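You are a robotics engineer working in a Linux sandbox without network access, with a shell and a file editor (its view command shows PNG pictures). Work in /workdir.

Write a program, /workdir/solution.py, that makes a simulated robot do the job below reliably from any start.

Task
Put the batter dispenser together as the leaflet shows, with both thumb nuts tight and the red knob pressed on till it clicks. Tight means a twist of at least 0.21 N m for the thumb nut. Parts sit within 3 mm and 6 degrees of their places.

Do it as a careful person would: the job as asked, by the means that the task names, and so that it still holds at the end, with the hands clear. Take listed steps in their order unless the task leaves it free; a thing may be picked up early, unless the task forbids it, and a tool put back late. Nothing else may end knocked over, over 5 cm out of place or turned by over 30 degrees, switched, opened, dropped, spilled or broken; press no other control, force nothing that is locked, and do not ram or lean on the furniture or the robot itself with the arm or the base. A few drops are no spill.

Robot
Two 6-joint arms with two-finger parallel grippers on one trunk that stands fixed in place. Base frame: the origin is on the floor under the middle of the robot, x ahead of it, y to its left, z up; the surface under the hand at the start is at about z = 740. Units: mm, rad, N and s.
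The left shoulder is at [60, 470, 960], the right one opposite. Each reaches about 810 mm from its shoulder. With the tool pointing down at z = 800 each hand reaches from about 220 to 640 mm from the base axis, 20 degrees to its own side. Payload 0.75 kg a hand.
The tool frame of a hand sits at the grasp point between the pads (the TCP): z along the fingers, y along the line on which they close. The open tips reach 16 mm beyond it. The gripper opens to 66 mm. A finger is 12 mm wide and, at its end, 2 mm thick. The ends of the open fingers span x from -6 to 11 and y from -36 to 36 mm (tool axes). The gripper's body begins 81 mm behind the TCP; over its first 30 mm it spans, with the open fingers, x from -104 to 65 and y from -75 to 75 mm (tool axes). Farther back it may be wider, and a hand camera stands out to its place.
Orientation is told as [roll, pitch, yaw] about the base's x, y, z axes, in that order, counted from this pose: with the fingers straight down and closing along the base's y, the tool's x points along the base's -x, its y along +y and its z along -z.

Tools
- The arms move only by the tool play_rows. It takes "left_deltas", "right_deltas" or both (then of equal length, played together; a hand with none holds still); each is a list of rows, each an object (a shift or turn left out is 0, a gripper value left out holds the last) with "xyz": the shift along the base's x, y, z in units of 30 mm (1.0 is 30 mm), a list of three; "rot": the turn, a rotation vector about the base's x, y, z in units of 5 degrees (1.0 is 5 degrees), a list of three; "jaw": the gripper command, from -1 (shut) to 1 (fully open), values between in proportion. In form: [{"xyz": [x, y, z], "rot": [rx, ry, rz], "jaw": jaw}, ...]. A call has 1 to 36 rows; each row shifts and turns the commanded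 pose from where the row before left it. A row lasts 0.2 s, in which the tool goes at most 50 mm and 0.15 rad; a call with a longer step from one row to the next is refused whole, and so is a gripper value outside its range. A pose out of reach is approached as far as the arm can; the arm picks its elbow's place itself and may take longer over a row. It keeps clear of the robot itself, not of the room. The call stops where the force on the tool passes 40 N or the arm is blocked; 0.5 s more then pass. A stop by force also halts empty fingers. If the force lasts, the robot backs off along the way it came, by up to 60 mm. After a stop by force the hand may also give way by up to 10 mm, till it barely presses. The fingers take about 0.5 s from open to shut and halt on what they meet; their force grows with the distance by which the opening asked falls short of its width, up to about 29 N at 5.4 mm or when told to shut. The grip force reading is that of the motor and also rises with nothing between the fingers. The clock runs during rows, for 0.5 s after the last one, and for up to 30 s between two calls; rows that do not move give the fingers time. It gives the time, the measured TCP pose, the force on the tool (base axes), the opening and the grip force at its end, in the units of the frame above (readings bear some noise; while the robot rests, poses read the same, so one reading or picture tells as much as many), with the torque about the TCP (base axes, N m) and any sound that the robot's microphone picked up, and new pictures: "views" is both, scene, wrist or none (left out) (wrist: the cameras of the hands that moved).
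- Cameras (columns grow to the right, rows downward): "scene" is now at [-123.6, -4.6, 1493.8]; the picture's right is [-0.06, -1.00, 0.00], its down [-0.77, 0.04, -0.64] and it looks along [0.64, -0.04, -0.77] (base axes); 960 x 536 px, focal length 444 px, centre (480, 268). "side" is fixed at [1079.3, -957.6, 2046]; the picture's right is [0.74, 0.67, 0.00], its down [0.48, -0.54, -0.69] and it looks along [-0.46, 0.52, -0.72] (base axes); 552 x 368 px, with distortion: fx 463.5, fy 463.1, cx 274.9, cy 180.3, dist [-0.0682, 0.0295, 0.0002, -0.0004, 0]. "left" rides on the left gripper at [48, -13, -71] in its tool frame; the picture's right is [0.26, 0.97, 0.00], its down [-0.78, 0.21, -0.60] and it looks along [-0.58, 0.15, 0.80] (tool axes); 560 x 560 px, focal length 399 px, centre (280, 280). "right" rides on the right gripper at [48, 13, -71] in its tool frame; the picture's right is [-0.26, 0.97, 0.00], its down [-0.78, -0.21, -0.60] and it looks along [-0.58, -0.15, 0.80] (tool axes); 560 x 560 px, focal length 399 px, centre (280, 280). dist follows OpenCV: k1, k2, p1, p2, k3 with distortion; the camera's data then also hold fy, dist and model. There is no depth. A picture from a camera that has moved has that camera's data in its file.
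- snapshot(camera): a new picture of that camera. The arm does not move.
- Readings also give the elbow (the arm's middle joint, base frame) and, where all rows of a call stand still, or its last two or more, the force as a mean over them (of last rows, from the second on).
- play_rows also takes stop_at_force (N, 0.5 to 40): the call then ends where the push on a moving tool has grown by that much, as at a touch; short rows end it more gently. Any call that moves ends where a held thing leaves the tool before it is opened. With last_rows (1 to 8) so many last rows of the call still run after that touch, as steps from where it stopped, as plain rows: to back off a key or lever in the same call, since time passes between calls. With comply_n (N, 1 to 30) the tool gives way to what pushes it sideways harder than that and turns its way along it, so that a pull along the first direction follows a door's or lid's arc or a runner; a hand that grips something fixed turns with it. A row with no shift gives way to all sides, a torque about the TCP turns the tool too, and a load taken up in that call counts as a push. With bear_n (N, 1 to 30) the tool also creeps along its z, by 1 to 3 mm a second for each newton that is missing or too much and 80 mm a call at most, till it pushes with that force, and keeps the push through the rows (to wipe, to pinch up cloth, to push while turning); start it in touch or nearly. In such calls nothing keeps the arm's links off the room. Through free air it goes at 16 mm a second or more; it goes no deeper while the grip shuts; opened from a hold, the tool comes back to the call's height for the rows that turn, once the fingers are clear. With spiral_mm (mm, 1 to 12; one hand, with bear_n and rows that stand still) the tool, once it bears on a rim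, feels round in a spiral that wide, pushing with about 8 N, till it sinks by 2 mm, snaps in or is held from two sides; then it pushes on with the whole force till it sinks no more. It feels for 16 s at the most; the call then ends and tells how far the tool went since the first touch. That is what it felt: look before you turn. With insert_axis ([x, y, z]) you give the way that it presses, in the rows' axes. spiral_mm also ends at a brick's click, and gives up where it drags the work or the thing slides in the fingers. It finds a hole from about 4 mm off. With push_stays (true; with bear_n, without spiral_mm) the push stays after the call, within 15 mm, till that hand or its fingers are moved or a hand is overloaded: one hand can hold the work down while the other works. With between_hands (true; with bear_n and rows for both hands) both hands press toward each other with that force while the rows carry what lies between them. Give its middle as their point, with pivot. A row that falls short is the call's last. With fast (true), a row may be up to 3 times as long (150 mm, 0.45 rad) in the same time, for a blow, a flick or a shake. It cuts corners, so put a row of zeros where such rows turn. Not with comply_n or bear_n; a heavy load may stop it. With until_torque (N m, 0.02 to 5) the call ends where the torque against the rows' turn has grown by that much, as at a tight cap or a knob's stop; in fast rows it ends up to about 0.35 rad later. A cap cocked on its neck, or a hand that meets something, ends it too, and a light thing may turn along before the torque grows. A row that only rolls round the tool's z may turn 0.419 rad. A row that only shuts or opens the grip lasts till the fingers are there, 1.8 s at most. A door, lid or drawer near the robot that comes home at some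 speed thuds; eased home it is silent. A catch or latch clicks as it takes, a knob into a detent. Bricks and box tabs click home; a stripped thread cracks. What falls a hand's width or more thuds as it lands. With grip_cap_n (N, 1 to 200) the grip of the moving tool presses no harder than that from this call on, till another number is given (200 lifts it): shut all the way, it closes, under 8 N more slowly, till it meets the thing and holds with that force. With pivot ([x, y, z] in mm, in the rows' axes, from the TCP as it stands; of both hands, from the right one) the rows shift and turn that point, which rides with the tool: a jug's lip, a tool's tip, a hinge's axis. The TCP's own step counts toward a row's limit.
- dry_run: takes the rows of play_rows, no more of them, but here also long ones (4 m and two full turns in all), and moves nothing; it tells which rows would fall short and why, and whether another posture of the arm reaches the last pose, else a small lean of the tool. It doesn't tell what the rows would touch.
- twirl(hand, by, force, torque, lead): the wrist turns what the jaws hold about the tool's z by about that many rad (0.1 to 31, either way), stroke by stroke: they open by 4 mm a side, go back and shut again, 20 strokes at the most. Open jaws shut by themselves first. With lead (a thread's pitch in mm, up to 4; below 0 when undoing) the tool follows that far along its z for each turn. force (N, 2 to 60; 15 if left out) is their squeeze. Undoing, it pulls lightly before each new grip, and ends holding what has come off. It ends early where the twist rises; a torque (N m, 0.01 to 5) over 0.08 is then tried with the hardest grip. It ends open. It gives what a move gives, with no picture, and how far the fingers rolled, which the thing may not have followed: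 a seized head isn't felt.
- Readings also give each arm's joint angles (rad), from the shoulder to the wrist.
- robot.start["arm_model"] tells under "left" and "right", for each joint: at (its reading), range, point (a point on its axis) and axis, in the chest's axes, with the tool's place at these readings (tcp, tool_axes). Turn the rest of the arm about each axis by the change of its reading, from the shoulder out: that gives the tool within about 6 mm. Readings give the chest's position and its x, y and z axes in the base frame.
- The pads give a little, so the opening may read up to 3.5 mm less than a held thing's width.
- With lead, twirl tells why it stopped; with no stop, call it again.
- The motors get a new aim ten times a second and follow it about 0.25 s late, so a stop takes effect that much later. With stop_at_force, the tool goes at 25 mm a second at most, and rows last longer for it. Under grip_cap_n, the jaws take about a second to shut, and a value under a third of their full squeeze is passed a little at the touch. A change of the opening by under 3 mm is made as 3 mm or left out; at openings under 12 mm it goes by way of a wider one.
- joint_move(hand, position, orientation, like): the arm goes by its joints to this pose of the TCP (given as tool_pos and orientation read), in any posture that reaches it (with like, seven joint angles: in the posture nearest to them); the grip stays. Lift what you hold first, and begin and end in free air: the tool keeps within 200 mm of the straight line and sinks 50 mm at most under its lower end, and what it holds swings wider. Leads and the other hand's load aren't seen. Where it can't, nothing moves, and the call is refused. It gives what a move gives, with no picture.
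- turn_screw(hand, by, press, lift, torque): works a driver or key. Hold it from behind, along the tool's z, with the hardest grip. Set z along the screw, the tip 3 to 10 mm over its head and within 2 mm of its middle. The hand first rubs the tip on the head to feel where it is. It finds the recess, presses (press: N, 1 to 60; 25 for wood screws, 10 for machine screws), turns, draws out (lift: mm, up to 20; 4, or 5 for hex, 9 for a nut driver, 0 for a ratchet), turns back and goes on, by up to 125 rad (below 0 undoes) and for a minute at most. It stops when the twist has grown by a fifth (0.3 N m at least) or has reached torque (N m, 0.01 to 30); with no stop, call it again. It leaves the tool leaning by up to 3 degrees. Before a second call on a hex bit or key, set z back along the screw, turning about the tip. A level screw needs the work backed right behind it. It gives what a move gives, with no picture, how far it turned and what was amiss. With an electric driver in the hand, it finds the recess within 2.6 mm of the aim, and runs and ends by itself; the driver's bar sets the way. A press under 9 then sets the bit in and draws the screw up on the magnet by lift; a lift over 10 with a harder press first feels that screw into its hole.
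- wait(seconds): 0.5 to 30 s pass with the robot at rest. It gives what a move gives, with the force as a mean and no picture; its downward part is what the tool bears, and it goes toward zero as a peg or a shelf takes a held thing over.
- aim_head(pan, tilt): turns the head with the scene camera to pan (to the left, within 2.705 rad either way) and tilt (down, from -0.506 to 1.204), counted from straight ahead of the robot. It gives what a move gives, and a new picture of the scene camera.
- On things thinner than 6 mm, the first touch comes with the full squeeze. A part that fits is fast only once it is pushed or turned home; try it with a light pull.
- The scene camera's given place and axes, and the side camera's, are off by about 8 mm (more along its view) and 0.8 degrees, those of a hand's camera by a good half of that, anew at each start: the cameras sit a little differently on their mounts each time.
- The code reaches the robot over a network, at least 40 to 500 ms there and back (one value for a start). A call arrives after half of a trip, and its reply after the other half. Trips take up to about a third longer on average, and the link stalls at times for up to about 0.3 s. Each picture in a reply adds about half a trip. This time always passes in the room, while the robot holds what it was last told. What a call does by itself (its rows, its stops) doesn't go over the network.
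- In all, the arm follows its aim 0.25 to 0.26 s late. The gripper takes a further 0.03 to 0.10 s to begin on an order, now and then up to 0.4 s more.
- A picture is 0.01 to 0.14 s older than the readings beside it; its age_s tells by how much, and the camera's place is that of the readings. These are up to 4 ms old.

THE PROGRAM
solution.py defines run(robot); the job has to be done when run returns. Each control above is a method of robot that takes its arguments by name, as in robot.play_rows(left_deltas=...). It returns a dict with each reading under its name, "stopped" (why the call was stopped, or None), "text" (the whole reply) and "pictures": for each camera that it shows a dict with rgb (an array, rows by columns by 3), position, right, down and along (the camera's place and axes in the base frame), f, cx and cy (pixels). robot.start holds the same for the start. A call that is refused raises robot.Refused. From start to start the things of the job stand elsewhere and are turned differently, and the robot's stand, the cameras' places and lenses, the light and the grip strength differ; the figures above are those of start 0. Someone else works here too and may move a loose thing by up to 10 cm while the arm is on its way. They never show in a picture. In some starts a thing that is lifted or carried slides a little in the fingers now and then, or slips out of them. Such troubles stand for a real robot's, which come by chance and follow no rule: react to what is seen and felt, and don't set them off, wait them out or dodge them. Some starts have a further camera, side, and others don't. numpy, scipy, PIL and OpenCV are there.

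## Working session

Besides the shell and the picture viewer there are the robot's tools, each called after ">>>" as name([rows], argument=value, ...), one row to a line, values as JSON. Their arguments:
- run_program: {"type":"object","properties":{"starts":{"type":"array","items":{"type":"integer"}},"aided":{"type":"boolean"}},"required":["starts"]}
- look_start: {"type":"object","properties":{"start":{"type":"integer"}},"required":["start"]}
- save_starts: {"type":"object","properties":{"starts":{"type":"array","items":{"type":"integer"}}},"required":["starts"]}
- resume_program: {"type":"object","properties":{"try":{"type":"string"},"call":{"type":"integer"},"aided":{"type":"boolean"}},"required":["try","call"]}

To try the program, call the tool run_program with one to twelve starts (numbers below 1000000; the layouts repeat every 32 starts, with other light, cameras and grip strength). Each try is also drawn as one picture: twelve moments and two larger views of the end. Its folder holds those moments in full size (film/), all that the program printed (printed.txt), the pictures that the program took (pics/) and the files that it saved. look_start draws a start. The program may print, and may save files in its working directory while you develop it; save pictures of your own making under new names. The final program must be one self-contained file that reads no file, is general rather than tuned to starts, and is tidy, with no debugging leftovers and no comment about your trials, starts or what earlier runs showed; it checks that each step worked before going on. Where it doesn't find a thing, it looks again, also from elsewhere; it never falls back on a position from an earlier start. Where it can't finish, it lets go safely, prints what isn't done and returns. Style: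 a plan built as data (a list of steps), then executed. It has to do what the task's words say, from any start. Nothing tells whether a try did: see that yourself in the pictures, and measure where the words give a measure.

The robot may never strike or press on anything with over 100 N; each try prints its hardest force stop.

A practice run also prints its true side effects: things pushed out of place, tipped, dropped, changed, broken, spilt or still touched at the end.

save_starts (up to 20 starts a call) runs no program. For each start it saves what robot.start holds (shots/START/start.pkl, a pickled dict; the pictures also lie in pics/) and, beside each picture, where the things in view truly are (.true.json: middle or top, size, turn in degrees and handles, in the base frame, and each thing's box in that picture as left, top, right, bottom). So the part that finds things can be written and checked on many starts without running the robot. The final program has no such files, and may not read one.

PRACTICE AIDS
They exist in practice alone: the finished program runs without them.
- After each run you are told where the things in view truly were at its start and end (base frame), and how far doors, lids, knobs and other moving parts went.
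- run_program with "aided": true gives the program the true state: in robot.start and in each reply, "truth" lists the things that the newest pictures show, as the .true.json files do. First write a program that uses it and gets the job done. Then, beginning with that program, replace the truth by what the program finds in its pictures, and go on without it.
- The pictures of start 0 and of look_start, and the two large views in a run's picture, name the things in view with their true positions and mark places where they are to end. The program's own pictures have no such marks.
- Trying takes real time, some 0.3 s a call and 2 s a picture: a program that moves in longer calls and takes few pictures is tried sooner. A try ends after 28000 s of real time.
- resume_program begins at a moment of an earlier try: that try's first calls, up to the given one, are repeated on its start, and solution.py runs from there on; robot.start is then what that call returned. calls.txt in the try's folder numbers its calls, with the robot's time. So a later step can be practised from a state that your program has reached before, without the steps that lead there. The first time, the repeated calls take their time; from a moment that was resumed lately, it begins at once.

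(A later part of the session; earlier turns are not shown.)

```bash
cd /workdir; cat src/80_build.py; cat dev/stub.py
```

```text
# ---------------------------------------------------------------- putting parts together

ROD_TIP, ROD_SEAT = (0, 0, 134), (0, 0, 56)
STUDS = [(SPAN, 0, 177), (-SPAN, 0, 177)]
NUT_TIGHT, KNOB_TOP = 166.8, (0, 0, 147)


class Gate(NamedTuple):
    """Where a part that is lowered onto its seat first meets its `host`: at the host's `marks`, `height` above the seat."""
    host: str
    height: float
    marks: list


class Seat(NamedTuple):
    """A part's place on the base, and the gates on its way down.

    It is aimed to `within` mm, let go `drop` above its place, and may then sink by `sinks`.
    """
    part: str
    at: tuple
    gates: list
    drop: float = -2.0
    within: float = 0.7
    sinks: float = 0.0


class Builder(Hands):
    """Does the steps of the plan."""

    def named(self, name):
        return next(thing for thing in self.things if thing.name == name)

    def line_up(self, thing, arm, host, marks, scale=1.0):
        """Looks at a part and its host with both hands and fits the two to each other; tells whether the part was seen."""
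        marks, views = carry(host.pose, marks), [arm.look()]
        for mark in sorted(marks, key=lambda mark: norm(mark - arm.other.tool[:3, 3])):
            near = mark + 8 * unit(views[0].eye - mark)
            eyes = [views[0].eye] if views[0].sees(near[None], self.scenery(), 20)[0] else []
            for _ in range(2 - len(eyes) if len(marks) == 1 else 1):
                views += self.watch(arm.other, mark, eyes)
                eyes.append(views[-1].eye)
        if not self.refit(host, views, (1, 4)):
            self.doubted = True
            raise Trouble(f"the {host.name} is not where it was")
        if not self.refit(thing, views, (scale, 4, 10)):
            return False
        guesses = [host.guess(), thing.guess()]
        polish(guesses, views, self.screens(thing, host), marks, reaches=(4, 3, 2, 2))
        host.pose, thing.pose = (guess.pose for guess in guesses)
        note("  lined", guesses[0].moved, guesses[1].moved, guesses[1].doubt)
        return True

    def find_base(self):
        """Finds the base anew if it has been missed; what is mounted on it has moved along."""
        base = self.named("base")
        if self.doubted:
            riders = [(thing, inverse(base.pose) @ thing.pose) for thing in self.things if thing.mounted]
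            before = base.pose
            if not self.refit(base, self.look_round(base.centre, 230), (2, 8), 0.5):
                base.lose()
                try:
                    self.locate(base)
                finally:
                    base.pose = before if base.pose is None else base.pose
                base.pose = max(base.pose @ base.kind.turns, key=lambda pose: pose[:, 0] @ before[:, 0])
            for thing, pose in riders:
                thing.pose = base.pose @ pose
        self.doubted = False
        return base

    def target(self, seat, host, turned):
        """Where the part is to end: on the base's seat, or wherever the rod that it goes over stands."""
        T = self.named("base").pose @ frame(seat.at) @ turned
        if host.name == "rod":
            T[:2, 3] = carry(host.pose, ROD_TIP)[:2]
        return T

    def approach(self, seat):
        """The pose in which a part is let go, and how high above that it is brought in."""
        drop = max(seat.drop, 0)
        return self.named("base").pose @ frame(seat.at + drop * UP), seat.gates[0].height + 16 - drop

    def choose(self, seat, taken=()):
        """The loose part for a seat: of two like ones, that which lies farther along the base's x axis."""
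        loose = [thing for thing in self.things if thing.name == seat.part and not thing.mounted and thing not in taken]
        for thing in loose:
            self.locate(thing)
        return max(loose, key=lambda thing: (thing.arm is not None, thing.centre @ self.named("base").pose[:3, 0]))

    def make_room(self, seats):
        """Moves each part that could not be fetched once the assembly has grown."""
        base, built, taken = self.named("base"), [], []
        base.pose = max(base.pose @ base.kind.turns, key=lambda pose: pose[:2, 0] @ [0.6, 0.8])
        for seat in seats:
            thing, (end, rise) = self.choose(seat, taken), self.approach(seat)
            if thing.arm:
                self.put_aside(thing)
            now, then = (self.best_carry(thing, thing.pose, end, rise, self.clutter(without=taken + [thing], more=more))[0]
                         for more in ([], built))
            note("room", thing.name, now, then)
            if thing.shape.radius < 40 and then > max(now + 3, 7) or then > now + 20:
                self.relay(thing, end, rise, built, then)
            built.append((thing.shape, base.pose @ frame(seat.at)))
            taken.append(thing)

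    def pass_gate(self, thing, seat, gate, turned):
        """Aims the held part at a gate and lowers it through, trying again where it catches."""
        arm, host = thing.arm, self.named(gate.host)

        def entry(height):
            return frame(offset + (gate.height + height) * UP) @ self.target(seat, host, turned)

        def go(height, step, **options):
            arm.slide(entry(height) @ inverse(thing.pose), step, **options)

        for attempt in range(10):
            offset = spin(137.5 * attempt) @ [1.1 * (attempt > 2), 0, 0]
            for _ in range(3):
                before = entry(0) @ inverse(thing.pose)
                self.feel(thing)
                if not self.line_up(thing, arm, host, gate.marks):
                    raise Trouble(f"the {thing.name} is not to be seen in the hand")
                change = norm(gap(entry(0) @ inverse(thing.pose), before))
                if change > 15:
                    raise Trouble(f"the {thing.name} has shifted")
                go(7, 8)
                if change < 4:
                    break
            go(3, 8)
            arm.settle(entry(3) @ inverse(thing.pose), seat.within, 3)
            note("hover", gap(thing.world, entry(0)))
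            for depth, needed in [(5, 0.8), (9, 4.2)] if gate.height > 6 else [(5, 1.5)]:
                go(-depth, 1.5, pressing=True)
                note("peck", gap(thing.world, entry(0)), arm.reading("force"))
                if gap(entry(0), thing.world)[2] < needed:
                    break
            else:
                return
            arm.slide(raised(arm.tool, 7), 4)
        raise Trouble(f"the {thing.name} does not go in")

    def sits(self, thing, arm, seat, turned, above):
        """Looks whether a part is on its seat, or at most `above` over it."""
        gate = seat.gates[-1]
        host = self.named(gate.host)
        seen = self.line_up(thing, arm, host, gate.marks, 1.7)
        off = gap(thing.world, self.target(seat, host, turned))
        note("sits", thing.name, seen, off)
        return seen and norm(off[:2]) < 4 and -seat.sinks - 4 < off[2] < above and tilt_of(turned @ inverse(thing.world)) < 12

    def mount(self, seat):
        """Takes a loose part to its seat, and makes sure that it stays there."""
        self.find_base()
        thing, (end, rise), first = self.choose(seat), self.approach(seat), seat.gates[0]
        turned = inverse(end) @ self.fetch(thing, end, rise)
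        arm, host = thing.arm, self.named(seat.gates[-1].host)
        self.travel(arm, raised(self.target(seat, self.named(first.host), turned), first.height + 12) @ inverse(thing.pose))
        try:
            for gate in seat.gates:
                self.pass_gate(thing, seat, gate, turned)
            arm.slide(raised(self.target(seat, host, turned), seat.drop) @ inverse(thing.pose), 2.5, pressing=True)
            self.feel(thing)
            if not self.sits(thing, arm, seat, turned, max(seat.drop, 0) + 4):
                raise Trouble(f"the {thing.name} did not reach its seat")
        except Trouble:
            if thing.arm:
                arm.slide(raised(arm.tool, max(first.height + 14 - gap(thing.world, self.target(seat, host, turned))[2], 5)), 5)
            raise
        self.let_go(thing)
        thing.pose = self.target(seat, host, turned)
        if not any(self.sits(thing, arm, seat, turned, 3) for _ in range(2)):
            raise Trouble(f"the {thing.name} did not stay in its seat")
        thing.mounted = True
        if thing.name not in ("rod", "nut", "knob"):
            host.shape = host.shape.plus(thing.shape, np.subtract(seat.at, ROD_SEAT if host.name == "rod" else 0))
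            self.things.remove(thing)

    def mounted(self, seat):
        """The part on a seat, which is put there first if it is missing."""
        place = carry(self.find_base().pose, seat.at)
        for thing in self.things:
            if thing.name == seat.part and thing.mounted and norm(thing.pose[:3, 3] - place) < 30:
                return thing
        self.mount(seat)
        return self.mounted(seat)

    def stroke(self, nut):
        """The arm and the row of tool poses, in the nut's frame, that give the nut the best turn."""
        clutter, best = self.clutter(without=[nut]), (-np.inf, None, None)
        leans, headings = np.arange(0, 51, 10), np.arange(360, -180, -15)
        grips = holds([12], headings, leans).reshape(len(headings), len(leans), 4, 4).swapaxes(0, 1)
        for arm in self.arms:
            for row, costs in zip(grips, self.strain(arm, nut.pose @ grips, 44, clutter, 10, 30)):
                for start, count in product(range(24), range(4, 12)):
                    merit = min(count, 9) / 2 - costs[start:start + count].max()
                    best = max(best, (merit, arm, row[start:start + count]), key=lambda choice: choice[0])
        if best[1] is None:
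            raise Trouble("no hand can turn the nut")
        return best[1:]

    def wind(self, nut, arm, grips, torque, turns):
        """Turns a nut on, stroke by stroke; tells whether it twice withstood the torque."""
        base, stops = self.named("base"), 0
        while turns > 0 or stops == 1:
            arm.slide(nut.pose @ grips[0], 8)
            arm.settle(nut.pose @ grips[0], 1.2, 2)
            width, start = arm.grip(0), arm.tool
            if abs(width - nut.kind.width) > 3.5:
                arm.grip(44)
                return False
            lead = 15 * (len(grips) - 1) / 360
            free = arm.follow(arm.joints(raised(nut.pose, -lead) @ grips[1:]), pressing=True, until_torque=torque)
            turned = -gap(arm.tool, start)[5] / 360
            note("turn", width, turned * 360, arm.reading("wrist_torque"), self.bench.reply["stopped"] and self.bench.reply["stopped"][:60])
            nut.pose = raised(nut.pose, -min(turned, inverse(base.pose)[2] @ nut.pose[:, 3] - NUT_TIGHT))
            stops, turns = stops + 1 if "torque" in (self.bench.reply["stopped"] or "") else 0, turns - max(turned, 0.1)
            arm.grip(44)
            if stops == 2:
                return True
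            arm.follow(arm.joints(nut.pose @ grips[:max(1, int(24 * turned))][::-1]))
        return False

    def tighten(self, seat, torque):
        """Screws a nut down until it lies on the bar and withstands the torque."""
        nut, base = self.mounted(seat), self.named("base")
        for _ in range(5):
            height = np.clip(inverse(base.pose)[2] @ nut.pose[:, 3], NUT_TIGHT, seat.at[2])
            nut.pose = base.pose @ frame([*seat.at[:2], height])
            arm, grips = self.stroke(nut)
            note("stroke", arm.name, len(grips), np.degrees(np.arccos(-grips[0, 2, 2])))
            self.park(arm.other)
            self.travel(arm, nut.pose @ grips[0] @ frame([0, 0, -30]), 44)
            withstood = self.wind(nut, arm, grips, torque, 3.6)
            self.withdraw(arm)
            if not self.sits(nut, arm, seat, np.eye(4), 3):
                nut.mounted = False
                raise Trouble("the nut has left its stud")
            if withstood and inverse(base.pose)[2] @ nut.pose[:, 3] < NUT_TIGHT + 1.6:
                return
        raise Trouble("the nut does not come tight")

    def press(self, seat):
        """Presses the knob with the shut fingertips, ever harder, until it clicks."""
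        knob, rod = self.mounted(seat), self.named("rod")
        tips = np.array([frame(carry(rod.pose, KNOB_TOP), pointing(heading, lean)) @ frame([-4 - min(0.3 * lean, 3), 0, -16])
                         for heading in ROUND for lean in (0, 10, 20, 30, 40)])
        costs = np.array([self.strain(arm, tips, 0, self.clutter(without=[knob]), 15, 20) for arm in self.arms])
        if costs.min() == np.inf:
            raise Trouble("no hand can press the knob")
        arm, T = self.arms[costs.min(1).argmin()], tips[costs.min(0).argmin()]
        note("press", arm.name, costs.min(), np.degrees(np.arccos(-T[2, 2])))
        self.park(arm.other)
        self.travel(arm, raised(T, 18), 0)
        arm.slide(raised(T, 5), 5)
        arm.settle(raised(T, 5), 1)
        aim, unloaded = T, arm.reading("force")[2]
        while not self.clicked() and arm.reading("force")[2] - unloaded < 36 and gap(T, arm.tool)[2] < 12 and gap(T, aim)[2] < 90:
            drift = gap(T, arm.tool) * [1, 1, 0, 1, 1, 1]
            aim = raised(nudge(aim, 0.8 * drift), -4)
            note("pressing", gap(arm.tool, T), gap(aim, T), arm.reading("force"))
            if not arm.play(arm.line(nudge(aim, np.r_[0, 0, 2, 0, 0, 0]), aim), pressing=True):
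                break
        arm.play(arm.line(arm.place(arm.aim), raised(T, 18)), pressing=True)
        if not self.clicked():
            knob.mounted = self.sits(knob, arm, seat, np.eye(4), 3)
            raise Trouble("the knob did not click")

    def clicked(self):
        return any(word in sound for sound in self.bench.sounds for word in ("snap", "click"))

    def recover(self, afresh):
        """Gets the hands clear after trouble; to start `afresh`, what they hold is set down."""
        for arm in self.arms:
            thing = self.held(arm)
            if thing:
                self.feel(thing)
                if afresh:
                    self.put_aside(thing)
            elif norm(gap(arm.tool, arm.rest)[:3]) > 30:
                self.withdraw(arm)

    def stand_clear(self):
        """Sets down what the hands hold, and parks them."""
        for arm in 2 * self.arms:
            with suppress(Trouble):
                if self.held(arm):
                    self.put_aside(self.held(arm))
                self.park(arm)
"""planner test: perfect arms, no pictures. python3 dev/stub.py [-v] starts"""
exec(open('/workdir/dev/o.py').read()); sys.path.insert(0,'/workdir/tmp'); from tab import truth
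N={'dispenser base':'base','batter funnel':'funnel','bridge bar':'bar','drip catcher':'cup','square post':'post','valve rod':'rod','coil spring':'spring','portion ring':'ring','thumb nut':'nut','lift knob':'knob'}
V='-v' in sys.argv; OUT=[]
def note(*w):
    if V and w[0] not in('hover','peck','sits','turn','pressing','gripped','  lined'): print(*[np.round(x,1) if isinstance(x,(float,np.floating,np.ndarray)) else x for x in w])
    if w[0]=='carry' and w[3]>5: OUT.append(f'{w[1]}:{w[2][0]}{w[3]:.0f}')
    if w[0]=='relay': OUT.append(f'RELAY {w[1]} {w[2]:.0f} t{w[4][4]:.0f}')
    if w[0]=='TROUBLE': OUT.append(f'!!{w[1]}')
    if w[0]=='stroke' and w[2]<7: OUT.append(f'stroke{w[2]}')
    if w[0]=='press' and w[2]>3: OUT.append(f'press{w[2]:.0f}')
def setq(arm,q):
    T=arm.links.pose(q); r=arm.bench.reply; r[arm.name+'_tool_pos']=T[:3,3]; r[arm.name+'_orientation']=Rotation.from_matrix(T[:3,:3]@DOWN.T).as_euler('xyz'); arm.aim=q
def play(arm,path,opening=None,pressing=False,**o):
    path=np.array(path); r=arm.bench.reply; r['stopped']=None
    if opening is not None and not C.held(arm): r[arm.name+'_gripper_width']=opening
    fn=sys._getframe(2).f_code.co_name; fn=sys._getframe(3).f_code.co_name if fn=='slide' else fn
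    if 'until_torque' in o:
        r['stopped']='torque'; setq(arm,path[1]); return False
    if sys._getframe(1).f_code.co_name=='press': arm.bench.sounds.append('snap'); return True
    if not pressing:
        tgt=[t for t in C.things if t.pose is not None and t.arm is None and norm(t.centre-arm.tool[:3,3])<t.shape.radius+30] if fn in('wind','press') else []
        cl=C.clutter(arm,without=tgt).clearance(arm,path,arm.opening,C.load(arm) if fn=='travel' else None).min()
        if cl<(2 if fn=='travel' else -0.5): OUT.append(f'close({fn},{cl:.0f})')
    if arm.links.room(path).min()<-0.05: OUT.append(f'limit({fn})')
    setq(arm,path[-1]); return True
def grip(arm,opening,force=200):
    if opening==0: opening=min((t for t in C.things if t.pose is not None),key=lambda t:cKDTree(carry(t.world,t.shape.skin)).query(carry(arm.tool,PAD))[0]+30*(t.name=='base')).kind.width
    arm.bench.reply[arm.name+'_gripper_width']=opening; return opening
def look(arm):
    v=copy(arm.first_view); v.joints={a:a.q for a in C.arms}; v.openings={a:a.opening for a in C.arms}; v.locate(); return v
Arm.play,Arm.grip,Arm.look=play,grip,look; Arm.settle=lambda s,T,*a:None
polish=lambda *a,**k:None
def refit(s,thing,views,*a):
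    if thing.mounted and thing.name=='nut' and sys._getframe(3).f_code.co_name=='tighten': thing.pose[2,3]=740+NUT_TIGHT
    if sys._getframe(1).f_code.co_name=='line_up' and not thing.mounted and thing.name!='base':
        l=sys._getframe(1).f_locals
        for m in l['marks']:
            ey=[unit(v.eye-m) for v in views if v.sees((m+8*unit(v.eye-m))[None],C.screens(thing))[0]]
            ang=max([np.degrees(np.arccos(min(1,abs(a@b)))) for a in ey for b in ey]+[0])
            if ang<28 and l['scale']==1: OUT.append(f'views({thing.name},{len(ey)},{ang:.0f})')
    return True
Builder.refit=refit; Builder.confirm=lambda *a:None
R0=dec(load('031_start0')[0])
def world(s):
    global C
    C=c=Builder(Dummy(R0)); T=truth(s); rod=[t for t in T if t['name']=='valve rod'][0]['centre']; d=np.array([rod[0]-435,rod[1]+270,0.])
    lf=([t['centre'][1]-d[1] for t in T if 'leaflet' in t['name'] and 'batter' in t['name']]+[-25])[0]
    c.fixtures=fixture_points(lf-214); c.backdrop=[(LEAFLET,frame([0,lf,0])@LEAFLET_POSE)]
    for a in c.arms: a.stand=frame(-d); setq(a,a.joints(a.rest)); a.first_view.locate()
    T+=[dict(name=n,centre=np.array(p)+d,yaw=0,tilt=0) for k,n,p in[(5,'lift knob',(267,-169,757)),(26,'lift knob',(267,-324,754)),(31,'portion ring',(253,-68,750))] if k==s]
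    for t in T:
        if t['name'] in N:
            th=Thing(N[t['name']]); p=np.array(t['centre'])-d; R=spin(t['yaw'])
            if th.name=='bar': R=min((R@turn([k*t['tilt'],0,0]) for k in(1,-1)),key=lambda R:-R[:2,2]@(p[:2]-[310,-25]))
            elif t['tilt']>60: R=R@turn([t['tilt'],0,0])
            elif t['tilt']:
                ring=p+16*spin(ROUND)[:,:,0]; w=-((ground(ring)-740)[:,None]*(ring-p)).sum(0)+[1e-3,0,0]; R=turn(t['tilt']*unit(np.cross(UP,w)))@R
            th.pose=frame(p,R)@frame(-th.shape.middle); c.things.append(th)
    return c
if __name__=='__main__':
  _print=print
  for s in [int(a) for a in sys.argv[1:] if a!='-v']:
    OUT.clear(); t0=time.time(); c=world(s)
    if len(c.things)<12: print(s,'missing',sorted(t.name for t in c.things)); continue
    for label,action,*args in PLAN[1:]:
        try: action(c,*args)
        except Trouble as e: OUT.append(f'!!{label}: {e}'); break
    c.stand_clear(); print(s,f'{time.time()-t0:.0f}s',*dict.fromkeys(OUT),sep=' | ',flush=True)
```

```bash
cd /workdir; ps aux | grep stub | head; ls runs | tail -12; ls runs/032_start1; cat dev/e30.py; for s in 1 12 30 7; do echo == $s; grep -E "turn|stroke|sits nut|TROUBLE" runs/032_start$s/notes.txt | cut -c1-170 | awk 'NR<=400' | grep -vE "turn 2[0-9.]+ 1[0-9][0-9]\.[0-9]+ .* None" | tail -22; done
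```

```text
agent     8029  0.0  0.0   4320  2680 ?        S    19:21   0:00 grep stub
031_start26
031_start29
031_start30
031_start31
031_start5
031_start7
032_start0
032_start1
032_start12
032_start14
032_start30
032_start7
calls.txt
film
film.png
log.pkl
notes.txt
pics
printed.txt
solution.py
states.pkl

def experiment(robot):
    _run(robot)
    c=CELLS[-1]
    if START!=1 or not c.clicked(): return
    seat=NUT_SEATS[0]; nut=c.mounted(seat); arm,grips=c.stroke(nut); c.travel(arm,nut.pose@grips[0]@frame([0,0,-30]),44)
    def one(torque,back=False):
        g=grips[::-1] if back else grips
        arm.slide(nut.pose@g[0],8); arm.settle(nut.pose@g[0],1.2,2); arm.grip(0); start=arm.tool
        arm.follow(arm.joints(nut.pose@g[1:5]),pressing=True,until_torque=torque)
        note('TEST',torque,back,-gap(arm.tool,start)[5],arm.reading('wrist_torque'),(c.bench.reply['stopped'] or '')[:70],c.bench.sounds); arm.grip(44); tell('nut','base',cam=arm.name)
    tell('nut','base',cam=arm.name)
    for t in (0.1,0.15,0.2,0.25,0.3,0.3,0.35,0.4,0.45,0.5,0.6,0.7,0.9): one(t)
    for t in (0.1,0.2,0.3,0.4,0.6): one(t,True)
== 1
[280] TROUBLE the spring did not reach its seat
[303] TROUBLE the spring did not reach its seat
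[471] sits nut True [-0.69  0.82 -0.22 -0.    0.35 -0.14]
[479] sits nut True [-0.94  0.5  -0.25  0.27  0.39  0.13]
[479] stroke left 9 10.0
[548] sits nut True [-1.11 -0.05 -4.03 -0.21 -0.09 -0.06]
[548] stroke left 9 10.0
[593] turn 26.2 42.9 [0.22 0.1  0.02] stopped in row 9 (left hand): the torque grew by the amount 
[598] turn 26.8 11.8 [-0.15 -0.18  0.02] stopped in row 4 (left hand): the torque grew by the amount 
[603] sits nut True [-1.05 -0.16 -6.73 -1.83 -0.15  0.05]
[631] sits nut True [-0.29 -0.62  0.31 -0.22 -0.46  0.16]
[639] sits nut True [-0.91 -0.42 -0.15 -0.19 -0.68 -0.09]
[639] stroke right 9 0.0
[705] sits nut True [-0.5  -0.95 -3.77 -0.42 -1.59  0.06]
[705] stroke right 9 0.0
[751] turn 26.5 66.18 [ 0.16 -0.26 -0.26] stopped in row 13 (right hand): the torque grew by the amoun
[758] turn 26.5 29.91 [ 0.2  -0.22 -0.14] stopped in row 7 (right hand): the torque grew by the amount
[763] sits nut True [-0.62  0.4  -6.14  1.31 -0.9   0.02]
== 12
[244] TROUBLE the funnel did not reach its seat
[368] TROUBLE the ring did not reach its seat
[464] sits nut True [-0.23  0.44 -0.31 -0.74 -0.   -0.07]
[473] sits nut True [-1.81 -0.42 -1.29 -2.3   4.07 -0.05]
[473] stroke left 9 40.0
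[538] sits nut True [-0.78 -1.69 -3.54 -1.52  0.94 -0.09]
[538] stroke left 8 30.0
[584] turn 26.9 14.21 [-0.32 -0.15 -0.13] stopped in row 4 (left hand): the torque grew by the amount 
[589] turn 26.2 5.95 [-0.36 -0.19 -0.18] stopped in row 3 (left hand): the torque grew by the amount 
[599] sits nut True [-0.42 -0.62 -6.41 -0.69 -0.16  0.04]
[640] sits nut True [ 0.07  0.08  0.33 -0.98 -0.1  -0.1 ]
[652] sits nut True [ 0.42  0.05 -0.34 -0.99 -0.18  0.04]
[652] stroke right 9 10.0
[720] sits nut True [-0.08 -0.32 -4.08 -0.01 -0.99 -0.09]
[720] stroke right 9 10.0
[764] turn 26.2 34.56 [-0.06 -0.33 -0.3 ] stopped in row 8 (right hand): the torque grew by the amount
[771] turn 26.2 43.03 [ 0.11 -0.31 -0.15] stopped in row 10 (right hand): the torque grew by the amoun
[776] sits nut True [-1.24  0.8  -6.1   1.67  0.76 -0.  ]
== 30
[581] TROUBLE the ring did not reach its seat
[620] TROUBLE the ring did not reach its seat
[626] TROUBLE the ring has shifted
[712] TROUBLE the left arm was stopped on its way
[813] sits nut True [-0.92 -1.4  -0.62 -0.61 -0.29 -0.03]
[822] sits nut True [ 0.63 -0.85 -0.44  0.23 -0.46  0.09]
[822] stroke right 8 40.0
[909] sits nut True [-0.36  0.37 -4.42 -0.69  0.19  0.11]
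[909] stroke right 8 40.0
[964] turn 26.2 2.67 [-0.03 -0.31 -0.17] stopped in row 3 (right hand): the torque grew by the amount
[971] turn 26.2 5.15 [-0.06 -0.39 -0.33] stopped in row 3 (right hand): the torque grew by the amount
[979] sits nut True [-0.13  0.47 -6.52 -0.46  0.09  0.13]
[1049] sits nut True [-0.09  0.16 -0.64  0.13  0.21  0.37]
[1059] sits nut True [-0.04  0.34 -0.57  0.57  1.37  0.46]
[1059] stroke right 9 0.0
[1122] sits nut True [-0.27  0.65 -4.48  0.72  2.02 -0.18]
[1122] stroke right 9 0.0
[1163] turn 26.2 43.35 [ 0.08 -0.2  -0.13] stopped in row 10 (right hand): the torque grew by the amoun
[1169] turn 26.9 13.85 [-0.02 -0.13 -0.12] stopped in row 4 (right hand): the torque grew by the amount
[1174] sits nut True [-0.07  1.33 -6.82  1.98  0.13 -0.05]
[1198] TROUBLE the rod is not where it was
[1208] TROUBLE the right arm was stopped on its way
== 7
[409] stroke left 9 0.0
[472] sits nut True [-0.13 -0.27 -3.98  0.35 -1.11 -0.1 ]
[472] stroke left 9 0.0
[513] turn 26.2 42.97 [ 0.3   0.16 -0.03] stopped in row 10 (left hand): the torque grew by the amount
[519] turn 26.9 13.12 [0.42 0.23 0.02] stopped in row 4 (left hand): the torque grew by the amount 
[524] sits nut True [-0.14  0.09 -5.98  0.75 -0.69  0.26]
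[562] sits nut True [-0.08 -0.74 -0.15  0.36 -0.03  0.2 ]
[572] sits nut True [ 0.46 -0.54 -0.27  0.74 -0.21  0.08]
[572] stroke left 9 20.0
[644] sits nut True [-1.    0.9  -4.22  0.88  1.03 -0.2 ]
[644] stroke left 9 20.0
[688] turn 26.2 12.57 [-0.49 -0.15 -0.38] stopped in row 4 (left hand): the torque grew by the amount 
[695] turn 26.9 113.1 [ 0.19  0.12 -0.12] stopped in row 21 (left hand): the held thing left the tool;
[702] turn 24.2 13.23 [-0.39 -0.22 -0.22] stopped in row 4 (left hand): the torque grew by the amount 
[707] turn 24.3 41.91 [-0.27 -0.14 -0.03] stopped in row 8 (left hand): the held thing left the tool; 
[718] sits nut True [-9.45  0.36 -6.41  0.71  1.48  1.04]
[718] TROUBLE the nut has left its stud
[742] TROUBLE the base is not where it was
[745] TROUBLE the right arm was stopped on its way
[745] TROUBLE the nut slipped from the fingers
[821] TROUBLE the base is nowhere to be seen
[900] TROUBLE the base is nowhere to be seen
```

```bash
cd /workdir; grep -E "TEST|TRUE" runs/032_start1/notes.txt | cut -c1-200; grep -E "\] turn" runs/032_start1/notes.txt | cut -c1-120| sed -n '1,20p'; cat runs/032_start1/printed.txt | cut -c1-1500; cat dev/o.py
```

```text
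[805]    TRUE dispenser base [423.0, -20.0, 759.0] -88.0 0 [740.0, 778.0]
[805]    TRUE thumb nut [426.0, -98.0, 915.0] -98.0 0 [907.0, 924.0]
[805]    TRUE thumb nut [420.0, 57.0, 915.0] 9.0 0 [907.0, 924.0]
[809] TEST 0.1 False 2.05 [ 0.04 -0.16 -0.22] stopped in row 3 (left hand): the torque grew by the amount asked; the ['snap']
[811]    TRUE dispenser base [423.0, -20.0, 759.0] -88.0 0 [740.0, 778.0]
[811]    TRUE thumb nut [426.0, -98.0, 915.0] -98.0 0 [907.0, 924.0]
[811]    TRUE thumb nut [419.0, 57.0, 915.0] 9.0 0 [907.0, 924.0]
[816] TEST 0.15 False 2.23 [ 0.   -0.06 -0.17] stopped in row 3 (left hand): the torque grew by the amount asked; the ['snap']
[818]    TRUE dispenser base [423.0, -20.0, 759.0] -88.0 0 [740.0, 778.0]
[818]    TRUE thumb nut [426.0, -98.0, 915.0] -98.0 0 [907.0, 924.0]
[818]    TRUE thumb nut [420.0, 57.0, 915.0] 9.0 0 [907.0, 924.0]
[823] TEST 0.2 False 2.31 [-0.03 -0.11 -0.2 ] stopped in row 4 (left hand): the torque grew by the amount asked; the ['snap']
[825]    TRUE dispenser base [423.0, -20.0, 759.0] -88.0 0 [740.0, 778.0]
[825]    TRUE thumb nut [426.0, -98.0, 915.0] -98.0 0 [907.0, 924.0]
[825]    TRUE thumb nut [419.0, 57.0, 915.0] 9.0 0 [907.0, 924.0]
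[829] TEST 0.25 False 57.11 [0.37 0.07 0.02] stopped in row 16 (left hand): the torque grew by the amount asked; th ['snap']
[831]    TRUE dispenser base [423.0, -20.0, 759.0] -88.0 0 [740.0, 778.0]
[831]    TRUE thumb nut [427.0, -98.0, 915.0] -98.0 0 [907.0, 924.0]
[831]    TRUE thumb nut [420.0, 57.0, 915.0] 8.0 0 [907.0, 924.0]
[835] TEST 0.3 False 4.73 [-0.03 -0.12 -0.18] stopped in row 4 (left hand): the torque grew by the amount asked; the ['snap']
[837]    TRUE dispenser base [423.0, -20.0, 759.0] -88.0 0 [740.0, 778.0]
[837]    TRUE thumb nut [427.0, -98.0, 915.0] -98.0 0 [907.0, 924.0]
[837]    TRUE thumb nut [420.0, 57.0, 915.0] 8.0 0 [907.0, 924.0]
[842] TEST 0.3 False 30.04 [-0.09 -0.13 -0.15] stopped in row 9 (left hand): the torque grew by the amount asked; the ['snap']
[844]    TRUE dispenser base [423.0, -20.0, 759.0] -88.0 0 [740.0, 778.0]
[844]    TRUE thumb nut [427.0, -98.0, 915.0] -98.0 0 [907.0, 924.0]
[844]    TRUE thumb nut [420.0, 57.0, 915.0] 8.0 0 [907.0, 924.0]
[849] TEST 0.35 False 59.04 [-0.12 -0.37  0.16]  ['snap']
[851]    TRUE dispenser base [430.0, -14.0, 759.0] -82.0 0 [740.0, 778.0]
[851]    TRUE thumb nut [442.0, -91.0, 915.0] -92.0 0 [907.0, 924.0]
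[851]    TRUE thumb nut [419.0, 63.0, 915.0] 13.0 0 [907.0, 924.0]
[855] TEST 0.4 False 58.93 [ 0.08 -0.19  0.17]  ['snap']
[857]    TRUE dispenser base [430.0, -14.0, 759.0] -82.0 0 [740.0, 778.0]
[857]    TRUE thumb nut [442.0, -91.0, 915.0] -92.0 0 [907.0, 924.0]
[857]    TRUE thumb nut [420.0, 63.0, 915.0] 12.0 0 [907.0, 924.0]
[863] TEST 0.45 False 59.45 [-0.01 -0.18  0.12]  ['snap']
[865]    TRUE dispenser base [431.0, -13.0, 759.0] -81.0 0 [740.0, 778.0]
[865]    TRUE thumb nut [444.0, -90.0, 915.0] -92.0 0 [907.0, 924.0]
[865]    TRUE thumb nut [419.0, 64.0, 915.0] 13.0 0 [907.0, 924.0]
[870] TEST 0.5 False 59.14 [0.16 0.11 0.09]  ['snap']
[872]    TRUE dispenser base [431.0, -13.0, 759.0] -81.0 0 [740.0, 778.0]
[872]    TRUE thumb nut [443.0, -90.0, 915.0] -92.0 0 [907.0, 924.0]
[872]    TRUE thumb nut [419.0, 64.0, 915.0] 12.0 0 [907.0, 924.0]
[876] TEST 0.6 False 58.01 [-0.2  -0.06  0.22]  ['snap']
[878]    TRUE dispenser base [431.0, -13.0, 759.0] -81.0 0 [740.0, 778.0]
[878]    TRUE thumb nut [443.0, -90.0, 915.0] -92.0 0 [907.0, 924.0]
[878]    TRUE thumb nut [419.0, 63.0, 915.0] 11.0 0 [907.0, 924.0]
[883] TEST 0.7 False 58.12 [-0.05 -0.29  0.27]  ['snap']
[885]    TRUE dispenser base [431.0, -13.0, 759.0] -81.0 0 [740.0, 778.0]
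[885]    TRUE thumb nut [442.0, -90.0, 915.0] -92.0 0 [907.0, 924.0]
[885]    TRUE thumb nut [418.0, 63.0, 915.0] 10.0 0 [907.0, 924.0]
[891] TEST 0.9 False 59.89 [0.18 0.08 0.03]  ['snap']
[893]    TRUE dispenser base [432.0, -12.0, 759.0] -80.0 0 [740.0, 778.0]
[893]    TRUE thumb nut [445.0, -89.0, 915.0] -91.0 0 [907.0, 924.0]
[893]    TRUE thumb nut [419.0, 65.0, 915.0] 10.0 0 [907.0, 924.0]
[898] TEST 0.1 True -59.11 [0.15 0.11 0.01] stopped in row 14 (left hand): the held thing left the tool; the comma ['snap']
[900]    TRUE dispenser base [438.0, -6.0, 759.0] -75.0 0 [740.0, 778.0]
[900]    TRUE thumb nut [458.0, -81.0, 915.0] -85.0 0 [907.0, 924.0]
[900]    TRUE thumb nut [418.0, 69.0, 915.0] 16.0 0 [907.0, 924.0]
[906] TEST 0.2 True -27.0 [0.23 0.08 0.  ] stopped in row 5 (left hand): the held thing left the tool; the comman ['snap']
[908]    TRUE dispenser base [438.0, -6.0, 759.0] -75.0 0 [740.0, 778.0]
[908]    TRUE thumb nut [458.0, -81.0, 915.0] -85.0 0 [907.0, 924.0]
[908]    TRUE thumb nut [417.0, 69.0, 915.0] 16.0 0 [907.0, 924.0]
[913] TEST 0.3 True -30.5 [0.2  0.05 0.  ] stopped in row 7 (left hand): the held thing left the tool; the comman ['snap']
[915]    TRUE dispenser base [438.0, -6.0, 759.0] -75.0 0 [740.0, 778.0]
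[915]    TRUE thumb nut [457.0, -81.0, 915.0] -85.0 0 [907.0, 924.0]
[915]    TRUE thumb nut [417.0, 69.0, 915.0] 16.0 0 [907.0, 924.0]
[919] TEST 0.4 True -25.61 [ 0.23  0.07 -0.02] stopped in row 6 (left hand): the held thing left the tool; the comman ['snap']
[921]    TRUE dispenser base [438.0, -6.0, 759.0] -75.0 0 [740.0, 778.0]
[921]    TRUE thumb nut [458.0, -81.0, 915.0] -85.0 0 [907.0, 924.0]
[921]    TRUE thumb nut [417.0, 69.0, 915.0] 16.0 0 [907.0, 924.0]
[924] TEST 0.6 True -17.58 [ 0.21  0.08 -0.02] stopped in row 5 (left hand): the held thing left the tool; the comman ['snap']
[926]    TRUE dispenser base [438.0, -6.0, 759.0] -75.0 0 [740.0, 778.0]
[926]    TRUE thumb nut [459.0, -81.0, 915.0] -85.0 0 [907.0, 924.0]
[926]    TRUE thumb nut [418.0, 69.0, 915.0] 16.0 0 [907.0, 924.0]
[485] turn 27.0 119.75 [ 0.14  0.26 -0.05] None
[490] turn 27.0 120.24 [ 0.15 -0.05  0.01] None
[496] turn 27.0 119.74 [-0.34 -0.27  0.03] None
[501] turn 27.0 119.72 [ 0.2   0.05 -0.03] None
[506] turn 26.8 119.93 [-0.17 -0.29  0.02] None
[511] turn 26.8 120.08 [-0.22 -0.34  0.03] None
[517] turn 26.8 120.06 [-0.32 -0.24  0.05] None
[522] turn 26.8 120.15 [-0.12 -0.23  0.06] None
[528] turn 26.5 120.22 [-0.13 -0.26  0.06] None
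[533] turn 26.5 119.79 [ 0.07 -0.13  0.05] None
[538] turn 26.5 120.43 [-0.01 -0.25  0.1 ] None
[554] turn 26.5 120.12 [ 0.06 -0.12  0.  ] None
[560] turn 26.5 119.99 [-0.34 -0.21  0.07] None
[565] turn 26.5 119.92 [-0.35 -0.27  0.06] None
[570] turn 26.5 120.21 [-0.14 -0.26  0.04] None
[576] turn 26.5 120.31 [-0.36 -0.31  0.07] None
[581] turn 26.2 119.99 [-0.09 -0.16 -0.01] None
[586] turn 26.2 120.01 [0.32 0.03 0.04] None
[593] turn 26.2 42.9 [0.22 0.1  0.02] stopped in row 9 (left hand): the torque grew by the amount 
[598] turn 26.8 11.8 [-0.15 -0.18  0.02] stopped in row 4 (left hand): the torque grew by the amount 
Trying to put the spring on the rod: the spring did not reach its seat.
Trying to put the spring on the rod: the spring did not reach its seat.
The dispenser is put together.
calls 926 cpu 252 MB 890 heard ['snap']
import os; os.environ['OMP_NUM_THREADS']='1'; os.environ['OPENBLAS_NUM_THREADS']='1'
import glob,pickle,time,sys
for f in sorted(glob.glob('/workdir/src/*.py')): exec(compile(open(f).read(),f,'exec'))
np.set_printoptions(suppress=True,precision=2,linewidth=200)
AM=pickle.load(open('/workdir/tmp/arm_model.pkl','rb'))
def load(run):
    run=run if '/' in run else sorted(glob.glob(f'/workdir/runs/{run}*'))[-1]
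    L=pickle.load(open(run+'/log.pkl','rb')); F={c:sorted(glob.glob(f'{run}/pics/*_{c}.png'),key=lambda f:int(f.split('/')[-1].split('_')[0])) for c in('left','right','scene','side')}
    for r in L:
        for c,p in r['pictures'].items():
            if isinstance(p['rgb'],int): p['rgb']=F[c][p['rgb']]
    return L
def dec(r):
    r=dict(r); r['pictures']={c:{**p,'rgb':(cv2.imread(p['rgb']) if isinstance(p['rgb'],str) else cv2.imdecode(p['rgb'],1))[:,:,::-1].copy()} for c,p in r['pictures'].items()}; return r
class Dummy:
    def __init__(s,r): s.start={'arm_model':AM,**r}
ERR={1:[[-0.25,-0.25,-0.22,-1.41,-3.58,2.99,-2.85,-1.36,2.45,0.02,0.31,0.08],[-0.41,-0.34,0.22,-0.98,-0.75,1.71,-3.5,0.86,-0.87,0.33,0.41,0.01]],
22:[[0.01,0.14,0.52,0.58,0.23,0.33,-2.53,2.28,2.49,-0.25,0.16,-0.01],[0.65,0.17,0.35,-0.91,-0.72,-1.2,-1.38,-2.24,-0.13,0.35,-0.09,-0.01]]}
def views_of(L,arms,pick=lambda i,r:i>0):
    out=[]
    for i,r in enumerate(L):
        for a in arms:
            if a.name in r.get('pictures',{}) and pick(i,r):
                v=View(dec(r),a); v.n=i; out.append(v)
    return out
def draw(v,items,held=(),at=None,r=None,n=400,count=200,gamma=.75,edges=False,holder=None,others=()):
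    im=(255*(v.rgb[:,:,::-1]/255.)**gamma).astype(np.uint8)
    if edges:
        v.edge_distance(np.zeros((1,2)),np.ones((1,2))); im[v.distances.min(0)==0]=(0,255,0)
    if at is None: M=np.array([[-560/n,0,559.5],[0,-560/n,559.5]])
    else:
        at=np.array(at,float); u=v.project(at); s=r*v.f/norm(v.eye-at); up=v.project(at+[0,0,5])-u; a=np.arctan2(up[0],-up[1]); c,sn=np.cos(a),np.sin(a); k=2*s/n
        M=np.array([[c*k,-sn*k,0],[sn*k,c*k,0]]); M[:,2]=u-M[:,:2]@[n/2,n/2]
    im=cv2.warpAffine(im,M,(n,n),flags=cv2.INTER_CUBIC|cv2.WARP_INVERSE_MAP); Mi=cv2.invertAffineTransform(M)
    for its,h,col in((items,False,(255,0,255)),(held,True,(0,255,0))):
        for sh,T in its:
            for u in Sight(v,Guess(sh,T,[1]*6,arm=(holder or v.arm) if h else None),count,others).pixels(T)[0]: cv2.circle(im,tuple(np.round((Mi@[*u,1])*16).astype(int)),9,col,-1,cv2.LINE_AA,4)
    cv2.putText(im,f"{getattr(v,'n','')}{v.arm.name[0]}",(3,14),0,.5,(0,255,0),1)
    return im
def sheet(ims,cols=4,out='/workdir/tmp/m.png'):
    ims=list(ims); H=max(i.shape[0] for i in ims); W=max(i.shape[1] for i in ims)
    ims=[cv2.copyMakeBorder(i,0,H-i.shape[0],0,W-i.shape[1],0) for i in ims]
    while len(ims)%cols: ims.append(np.zeros_like(ims[0]))
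    cv2.imwrite(out,np.vstack([np.hstack(ims[i:i+cols]) for i in range(0,len(ims),cols)]))
def near(views,p,n,m=20): p=np.array(p,float); return sorted([v for v in views if v.shows(v.project(p[None]),m)[0]],key=lambda v:norm(v.eye-p))[:n]
def show(T): return np.r_[T[:3,3],yaw_of(T),tilt_of(T)]
```

```bash
cd /workdir; pkill -f dev/stub.py; cat tmp/st_a.txt tmp/st_b.txt | cut -c1-220 | sed 's/views([a-z]*,[0-9],[0-9]*) | //g'; grep -nE "hover|peck|TROUBLE|DONE" runs/032_start30/notes.txt | sed -n '4,46p' | cut -c1-120; grep -E "sits (spring|ring|funnel|rod)" runs/032_start{1,12,30,7,0,14}/notes.txt | cut -c5-130
```

```text
0 | 51s | spring:r10 | bar:linf | !!lay the bar over the rod and the studs: the bar cannot be reached
1 | 89s | views(bar,1,0)
2 | 51s | cup:l5 | spring:r9 | limit(travel) | close(travel,-7) | stroke5
3 | 55s | post:r11 | limit(travel) | close(travel,-6) | views(bar,1,0)
4 | 75s | post:linf | RELAY post 20 t90 | post:l13 | RELAY post 14 t0 | stroke5
5 | 67s | views(bar,1,0)
16 | 55s | bar:l7 | nut:r9
17 | 65s | post:linf | RELAY post 3 t0 | stroke6
18 | 52s | close(travel,-13) | bar:linf | !!lay the bar over the rod and the studs: the bar cannot be reached
19 | 59s | limit(travel) | bar:linf | !!lay the bar over the rod and the studs: the bar cannot be reached
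20 | 65s | cup:l6 | nut:l9
21 | 62s | post:l6 | limit(travel) | views(bar,1,0)
105:[126] hover [ 0.07  0.73  3.23 -0.01  0.11 -0.01]
106:[127] peck [ 0.82 -1.02 -3.13 -0.02 -0.24  0.07] [ 3.1 -2.8  0.7]
115:[140] DONE set the cup in the low ring
123:[163] hover [-0.26 -0.31  2.77 -0.05  0.03 -0.1 ]
124:[164] peck [-0.18  0.09 -3.99 -0.04  0.1  -0.06] [-0.9 -1.  -0.6]
125:[165] peck [ 0.26 -0.   -7.84 -0.02 -0.11 -0.08] [ 0.8  0.9 -1.3]
130:[175] TROUBLE the robot refused: row 22 steps farther than a row can; nothing moved
139:[200] hover [-0.18 -0.39  2.24 -0.03  0.12 -0.04]
140:[201] peck [-0.14 -0.36 -7.48 -0.13  0.03  0.05] [8.  8.4 1.1]
141:[202] peck [-0.11 -0.07 -9.79 -0.1  -0.02  0.01] [-2.7 -2.2 -2.1]
150:[216] DONE stand the first post in its socket
155:[234] TROUBLE the left arm was stopped on its way
162:[251] hover [ 0.29  0.32  3.27 -0.01  0.01  0.17]
163:[252] peck [ 1.92  1.82 -0.25  0.28 -0.32 -0.04] [-3.4 -3.9  0.7]
167:[261] hover [-0.7   0.58  2.72  0.13  0.06  0.07]
168:[262] peck [ 1.63  1.48 -0.04  0.38 -0.4  -0.14] [-1.1 -1.5  3.8]
172:[270] hover [-0.59 -0.18  2.74 -0.09  0.14 -0.1 ]
173:[271] peck [ 2.33  2.79 -0.32  0.4  -0.49 -0.21] [5.6 5.5 6.2]
177:[281] hover [-0.46 -0.12  2.91  0.05  0.05 -0.1 ]
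178:[282] peck [ 1.69  1.65 -0.    0.39 -0.33 -0.19] [-3.2 -3.1  2.7]
182:[291] hover [-0.01  0.15  3.    0.1  -0.09  0.05]
183:[292] peck [ 1.26  1.37  0.59  0.41 -0.44  0.08] [-2.8 -3.1  5.1]
187:[300] hover [-0.7   0.03  2.41 -0.07  0.03 -0.08]
188:[301] peck [ 2.39  2.59 -0.39  0.59 -0.59 -0.27] [2.9 3.7 5. ]
192:[311] hover [ 0.48 -0.16  3.85  0.1  -0.21  0.1 ]
193:[312] peck [ 2.3   1.28 -0.51  0.44 -0.43 -0.1 ] [-0.4 -1.2  4.2]
197:[321] hover [ 0.08 -0.6   2.87 -0.05 -0.01  0.1 ]
198:[322] peck [ 2.29  2.21 -0.42  0.46 -0.43 -0.22] [-2.4 -3.2  2.8]
202:[328] hover [ 0.5  -0.43  2.33 -0.1  -0.06 -0.05]
203:[329] peck [ 1.88  1.04 -0.74  0.39 -0.46 -0.14] [-2.  -2.6  2.4]
207:[340] hover [-0.76  0.08  2.92  0.01  0.14  0.27]
208:[341] peck [ 2.16  2.02  0.71  0.56 -0.39 -0.24] [-0.3 -1.1  4.1]
209:[343] TROUBLE the post does not go in
210:[345] TROUBLE the right arm was stopped on its way
214:[358] hover [-0.58  0.28  2.41 -0.06  0.12  0.3 ]
215:[359] peck [ 2.31  2.37 -0.    0.5  -0.49 -0.11] [0.5 1.2 4.5]
219:[364] hover [-0.08 -0.47  2.51 -0.17  0.14 -0.23]
220:[365] peck [ 2.01  1.54 -0.14  0.42 -0.35 -0.2 ] [2.3 2.  4.3]
224:[373] hover [ 0.   -0.9   2.57 -0.2   0.1   0.18]
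225:[374] peck [ 2.88  1.66  0.38  0.32 -0.39 -0.14] [3.  1.8 6.2]
229:[384] hover [-0.15 -0.77  3.26 -0.07  0.1  -0.24]
230:[385] peck [ 2.96  2.26  0.44  0.57 -0.62  0.2 ] [-2.5 -3.9  4.2]
234:[394] hover [-0.69 -0.16  3.34 -0.04  0.04  0.28]
/032_start1/notes.txt:[209] sits funnel True [ 1.91  1.48  1.09  0.44 -1.12  0.33]
/032_start1/notes.txt:[217] sits funnel True [ 0.56  0.93 -0.1  -0.09 -0.09  0.27]
/032_start1/notes.txt:[250] sits rod True [ 0.73  1.03 -0.12  0.65 -0.22 -0.17]
/032_start1/notes.txt:[255] sits rod True [ 0.13  1.22  0.06  0.44  0.13 -0.04]
/032_start1/notes.txt:[279] sits spring True [ 1.07  1.45 10.01  2.03 -0.88 -0.29]
/032_start1/notes.txt:[302] sits spring True [-1.53  0.49 10.08 -8.17  5.52  0.44]
/032_start1/notes.txt:[339] sits spring True [ 0.42  0.1   9.26  3.45 -1.21 -0.16]
/032_start1/notes.txt:[344] sits spring True [ 0.45  0.39 -2.04 -0.34  0.41 -0.01]
/032_start1/notes.txt:[372] sits ring True [ 0.9  -0.76  7.02  0.76 -1.49  0.16]
/032_start1/notes.txt:[376] sits ring True [ 1.61 -0.81 -0.06  1.42 -0.19  0.01]
/032_start12/notes.txt:[243] sits funnel True [ 4.04  0.17  0.81  0.06 -2.33 -0.07]
/032_start12/notes.txt:[268] sits funnel True [ 0.52 -0.65  0.66 -0.4  -0.29  0.15]
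/032_start12/notes.txt:[275] sits funnel True [-0.19 -0.42 -0.33 -0.02  0.04  0.29]
/032_start12/notes.txt:[301] sits rod True [ 0.16  0.08 -0.14  0.35 -0.48 -0.02]
/032_start12/notes.txt:[306] sits rod True [-0.09  0.21 -0.47  0.55 -0.26 -0.07]
/032_start12/notes.txt:[338] sits spring True [-0.17 -0.22  8.62  1.46 -1.69 -0.14]
/032_start12/notes.txt:[343] sits spring True [-0.04 -0.   -1.21  0.19 -2.09 -0.  ]
/032_start12/notes.txt:[367] sits ring True [ 2.32  0.9  29.63 -2.05  1.59 -0.05]
/032_start12/notes.txt:[380] sits ring True [-0.4   0.05  7.09  0.56 -0.57  0.03]
/032_start12/notes.txt:[384] sits ring True [ 1.29  0.86  0.26 -0.16 -0.99 -0.  ]
/032_start30/notes.txt:[466] sits funnel True [ 0.    0.71 -0.19 -0.19 -0.01  0.06]
/032_start30/notes.txt:[473] sits funnel True [-0.43 -0.42  0.01 -0.66  0.07  0.37]
/032_start30/notes.txt:[498] sits rod True [-1.12  2.06 -1.22 -0.6   0.1  -0.73]
/032_start30/notes.txt:[505] sits rod True [-0.2   0.5   0.33 -0.55  0.05 -0.12]
/032_start30/notes.txt:[536] sits spring True [ 0.02  0.79  6.04  5.97  0.61 -0.04]
/032_start30/notes.txt:[541] sits spring True [ 0.25  1.52 -0.25  1.63 -0.8  -0.  ]
/032_start30/notes.txt:[567] sits ring True [-1.   -1.31 14.12 -9.6   7.62  0.54]
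/032_start30/notes.txt:[580] sits ring True [ 0.64  2.53 29.43 -3.56  1.64 -0.2 ]
/032_start30/notes.txt:[619] sits ring True [ 0.39 -1.93 30.07 -5.92  0.93 -0.47]
/032_start30/notes.txt:[662] sits ring True [-0.5  -0.46  6.59 -1.09  0.21  0.02]
/032_start30/notes.txt:[667] sits ring True [-0.08 -0.23 -0.09  0.1  -1.   -0.03]
/032_start7/notes.txt:[214] sits funnel True [ 1.46 -0.62  0.11 -0.09 -0.33  0.15]
/032_start7/notes.txt:[223] sits funnel True [ 0.72 -1.51  0.7  -0.18  0.01 -0.09]
/032_start7/notes.txt:[250] sits rod True [-0.77  0.41  0.06  0.03  1.12  0.12]
/032_start7/notes.txt:[256] sits rod True [ 0.68  1.32  0.15  0.47 -0.13 -0.02]
/032_start7/notes.txt:[287] sits spring True [ 0.43 -0.5   5.43 -0.7  -0.65  0.17]
/032_start7/notes.txt:[291] sits spring True [-1.16 -0.11 -0.55 -0.75  0.26 -0.  ]
/032_start7/notes.txt:[318] sits ring True [0.41 0.01 6.35 1.13 0.72 0.04]
/032_start7/notes.txt:[322] sits ring True [ 0.9   0.32 -0.11 -0.1  -1.27 -0.01]
/032_start0/notes.txt:[296] sits funnel True [ 0.09 -0.33  0.85  0.05  0.18  0.18]
/032_start0/notes.txt:[303] sits funnel True [ 0.71 -0.32  0.19  0.04 -0.07  0.3 ]
/032_start0/notes.txt:[330] sits rod True [ 2.36 -0.34 11.58 -1.4   0.49 -0.09]
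/032_start0/notes.txt:[347] sits rod True [ 0.2   0.79 -0.01  0.22 -0.13  0.12]
/032_start0/notes.txt:[355] sits rod True [ 0.13  1.23  0.13  0.17  0.03 -0.09]
/032_start0/notes.txt:[401] sits spring True [-0.32 -1.01  5.37 -0.19 -0.45  0.14]
/032_start0/notes.txt:[406] sits spring True [-0.3  -0.63 -1.66 -0.78 -0.65 -0.  ]
/032_start0/notes.txt:[433] sits ring True [  0.08  -0.31  27.5  -10.66   7.23   0.11]
/032_start0/notes.txt:[453] sits ring True [ 0.27 -0.26 30.3   1.03 -3.2   0.26]
/032_start0/notes.txt:[498] sits ring True [-0.69  0.94 30.18  1.33 -2.9  -0.01]
/032_start0/notes.txt:[522] sits ring True [-0.84 -1.3   4.23 -1.45  1.02  0.02]
/032_start0/notes.txt:[526] sits ring True [-0.39 -0.92 -0.42  0.02 -1.52 -0.01]
/032_start14/notes.txt:[261] sits funnel True [ 0.95 -1.68  1.25 -1.44 -0.69 -0.31]
/032_start14/notes.txt:[268] sits funnel True [-0.1   1.2   1.05 -0.24  0.02 -0.36]
/032_start14/notes.txt:[318] sits rod True [ 0.27  0.4  -0.7   0.37  0.28 -0.27]
/032_start14/notes.txt:[323] sits rod True [ 0.45  0.1  -0.84  0.08  0.08 -0.04]
/032_start14/notes.txt:[377] sits spring True [ 0.28  0.76  3.49 -0.9  -3.82  0.19]
/032_start14/notes.txt:[382] sits spring True [ 0.15  1.25 -2.3   1.19  0.53  0.01]
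/032_start14/notes.txt:[411] sits ring True [ 0.92 -0.34 28.29  7.57  5.73  0.38]
/032_start14/notes.txt:[455] sits ring True [ 1.07  0.59 27.58  5.52  8.23 -0.1 ]
/032_start14/notes.txt:[498] sits ring True [ 0.52 -0.48  5.56 -0.35 -0.8   0.14]
/032_start14/notes.txt:[503] sits ring True [-0.15 -0.44 -0.4  -0.16 -0.81 -0.  ]
```

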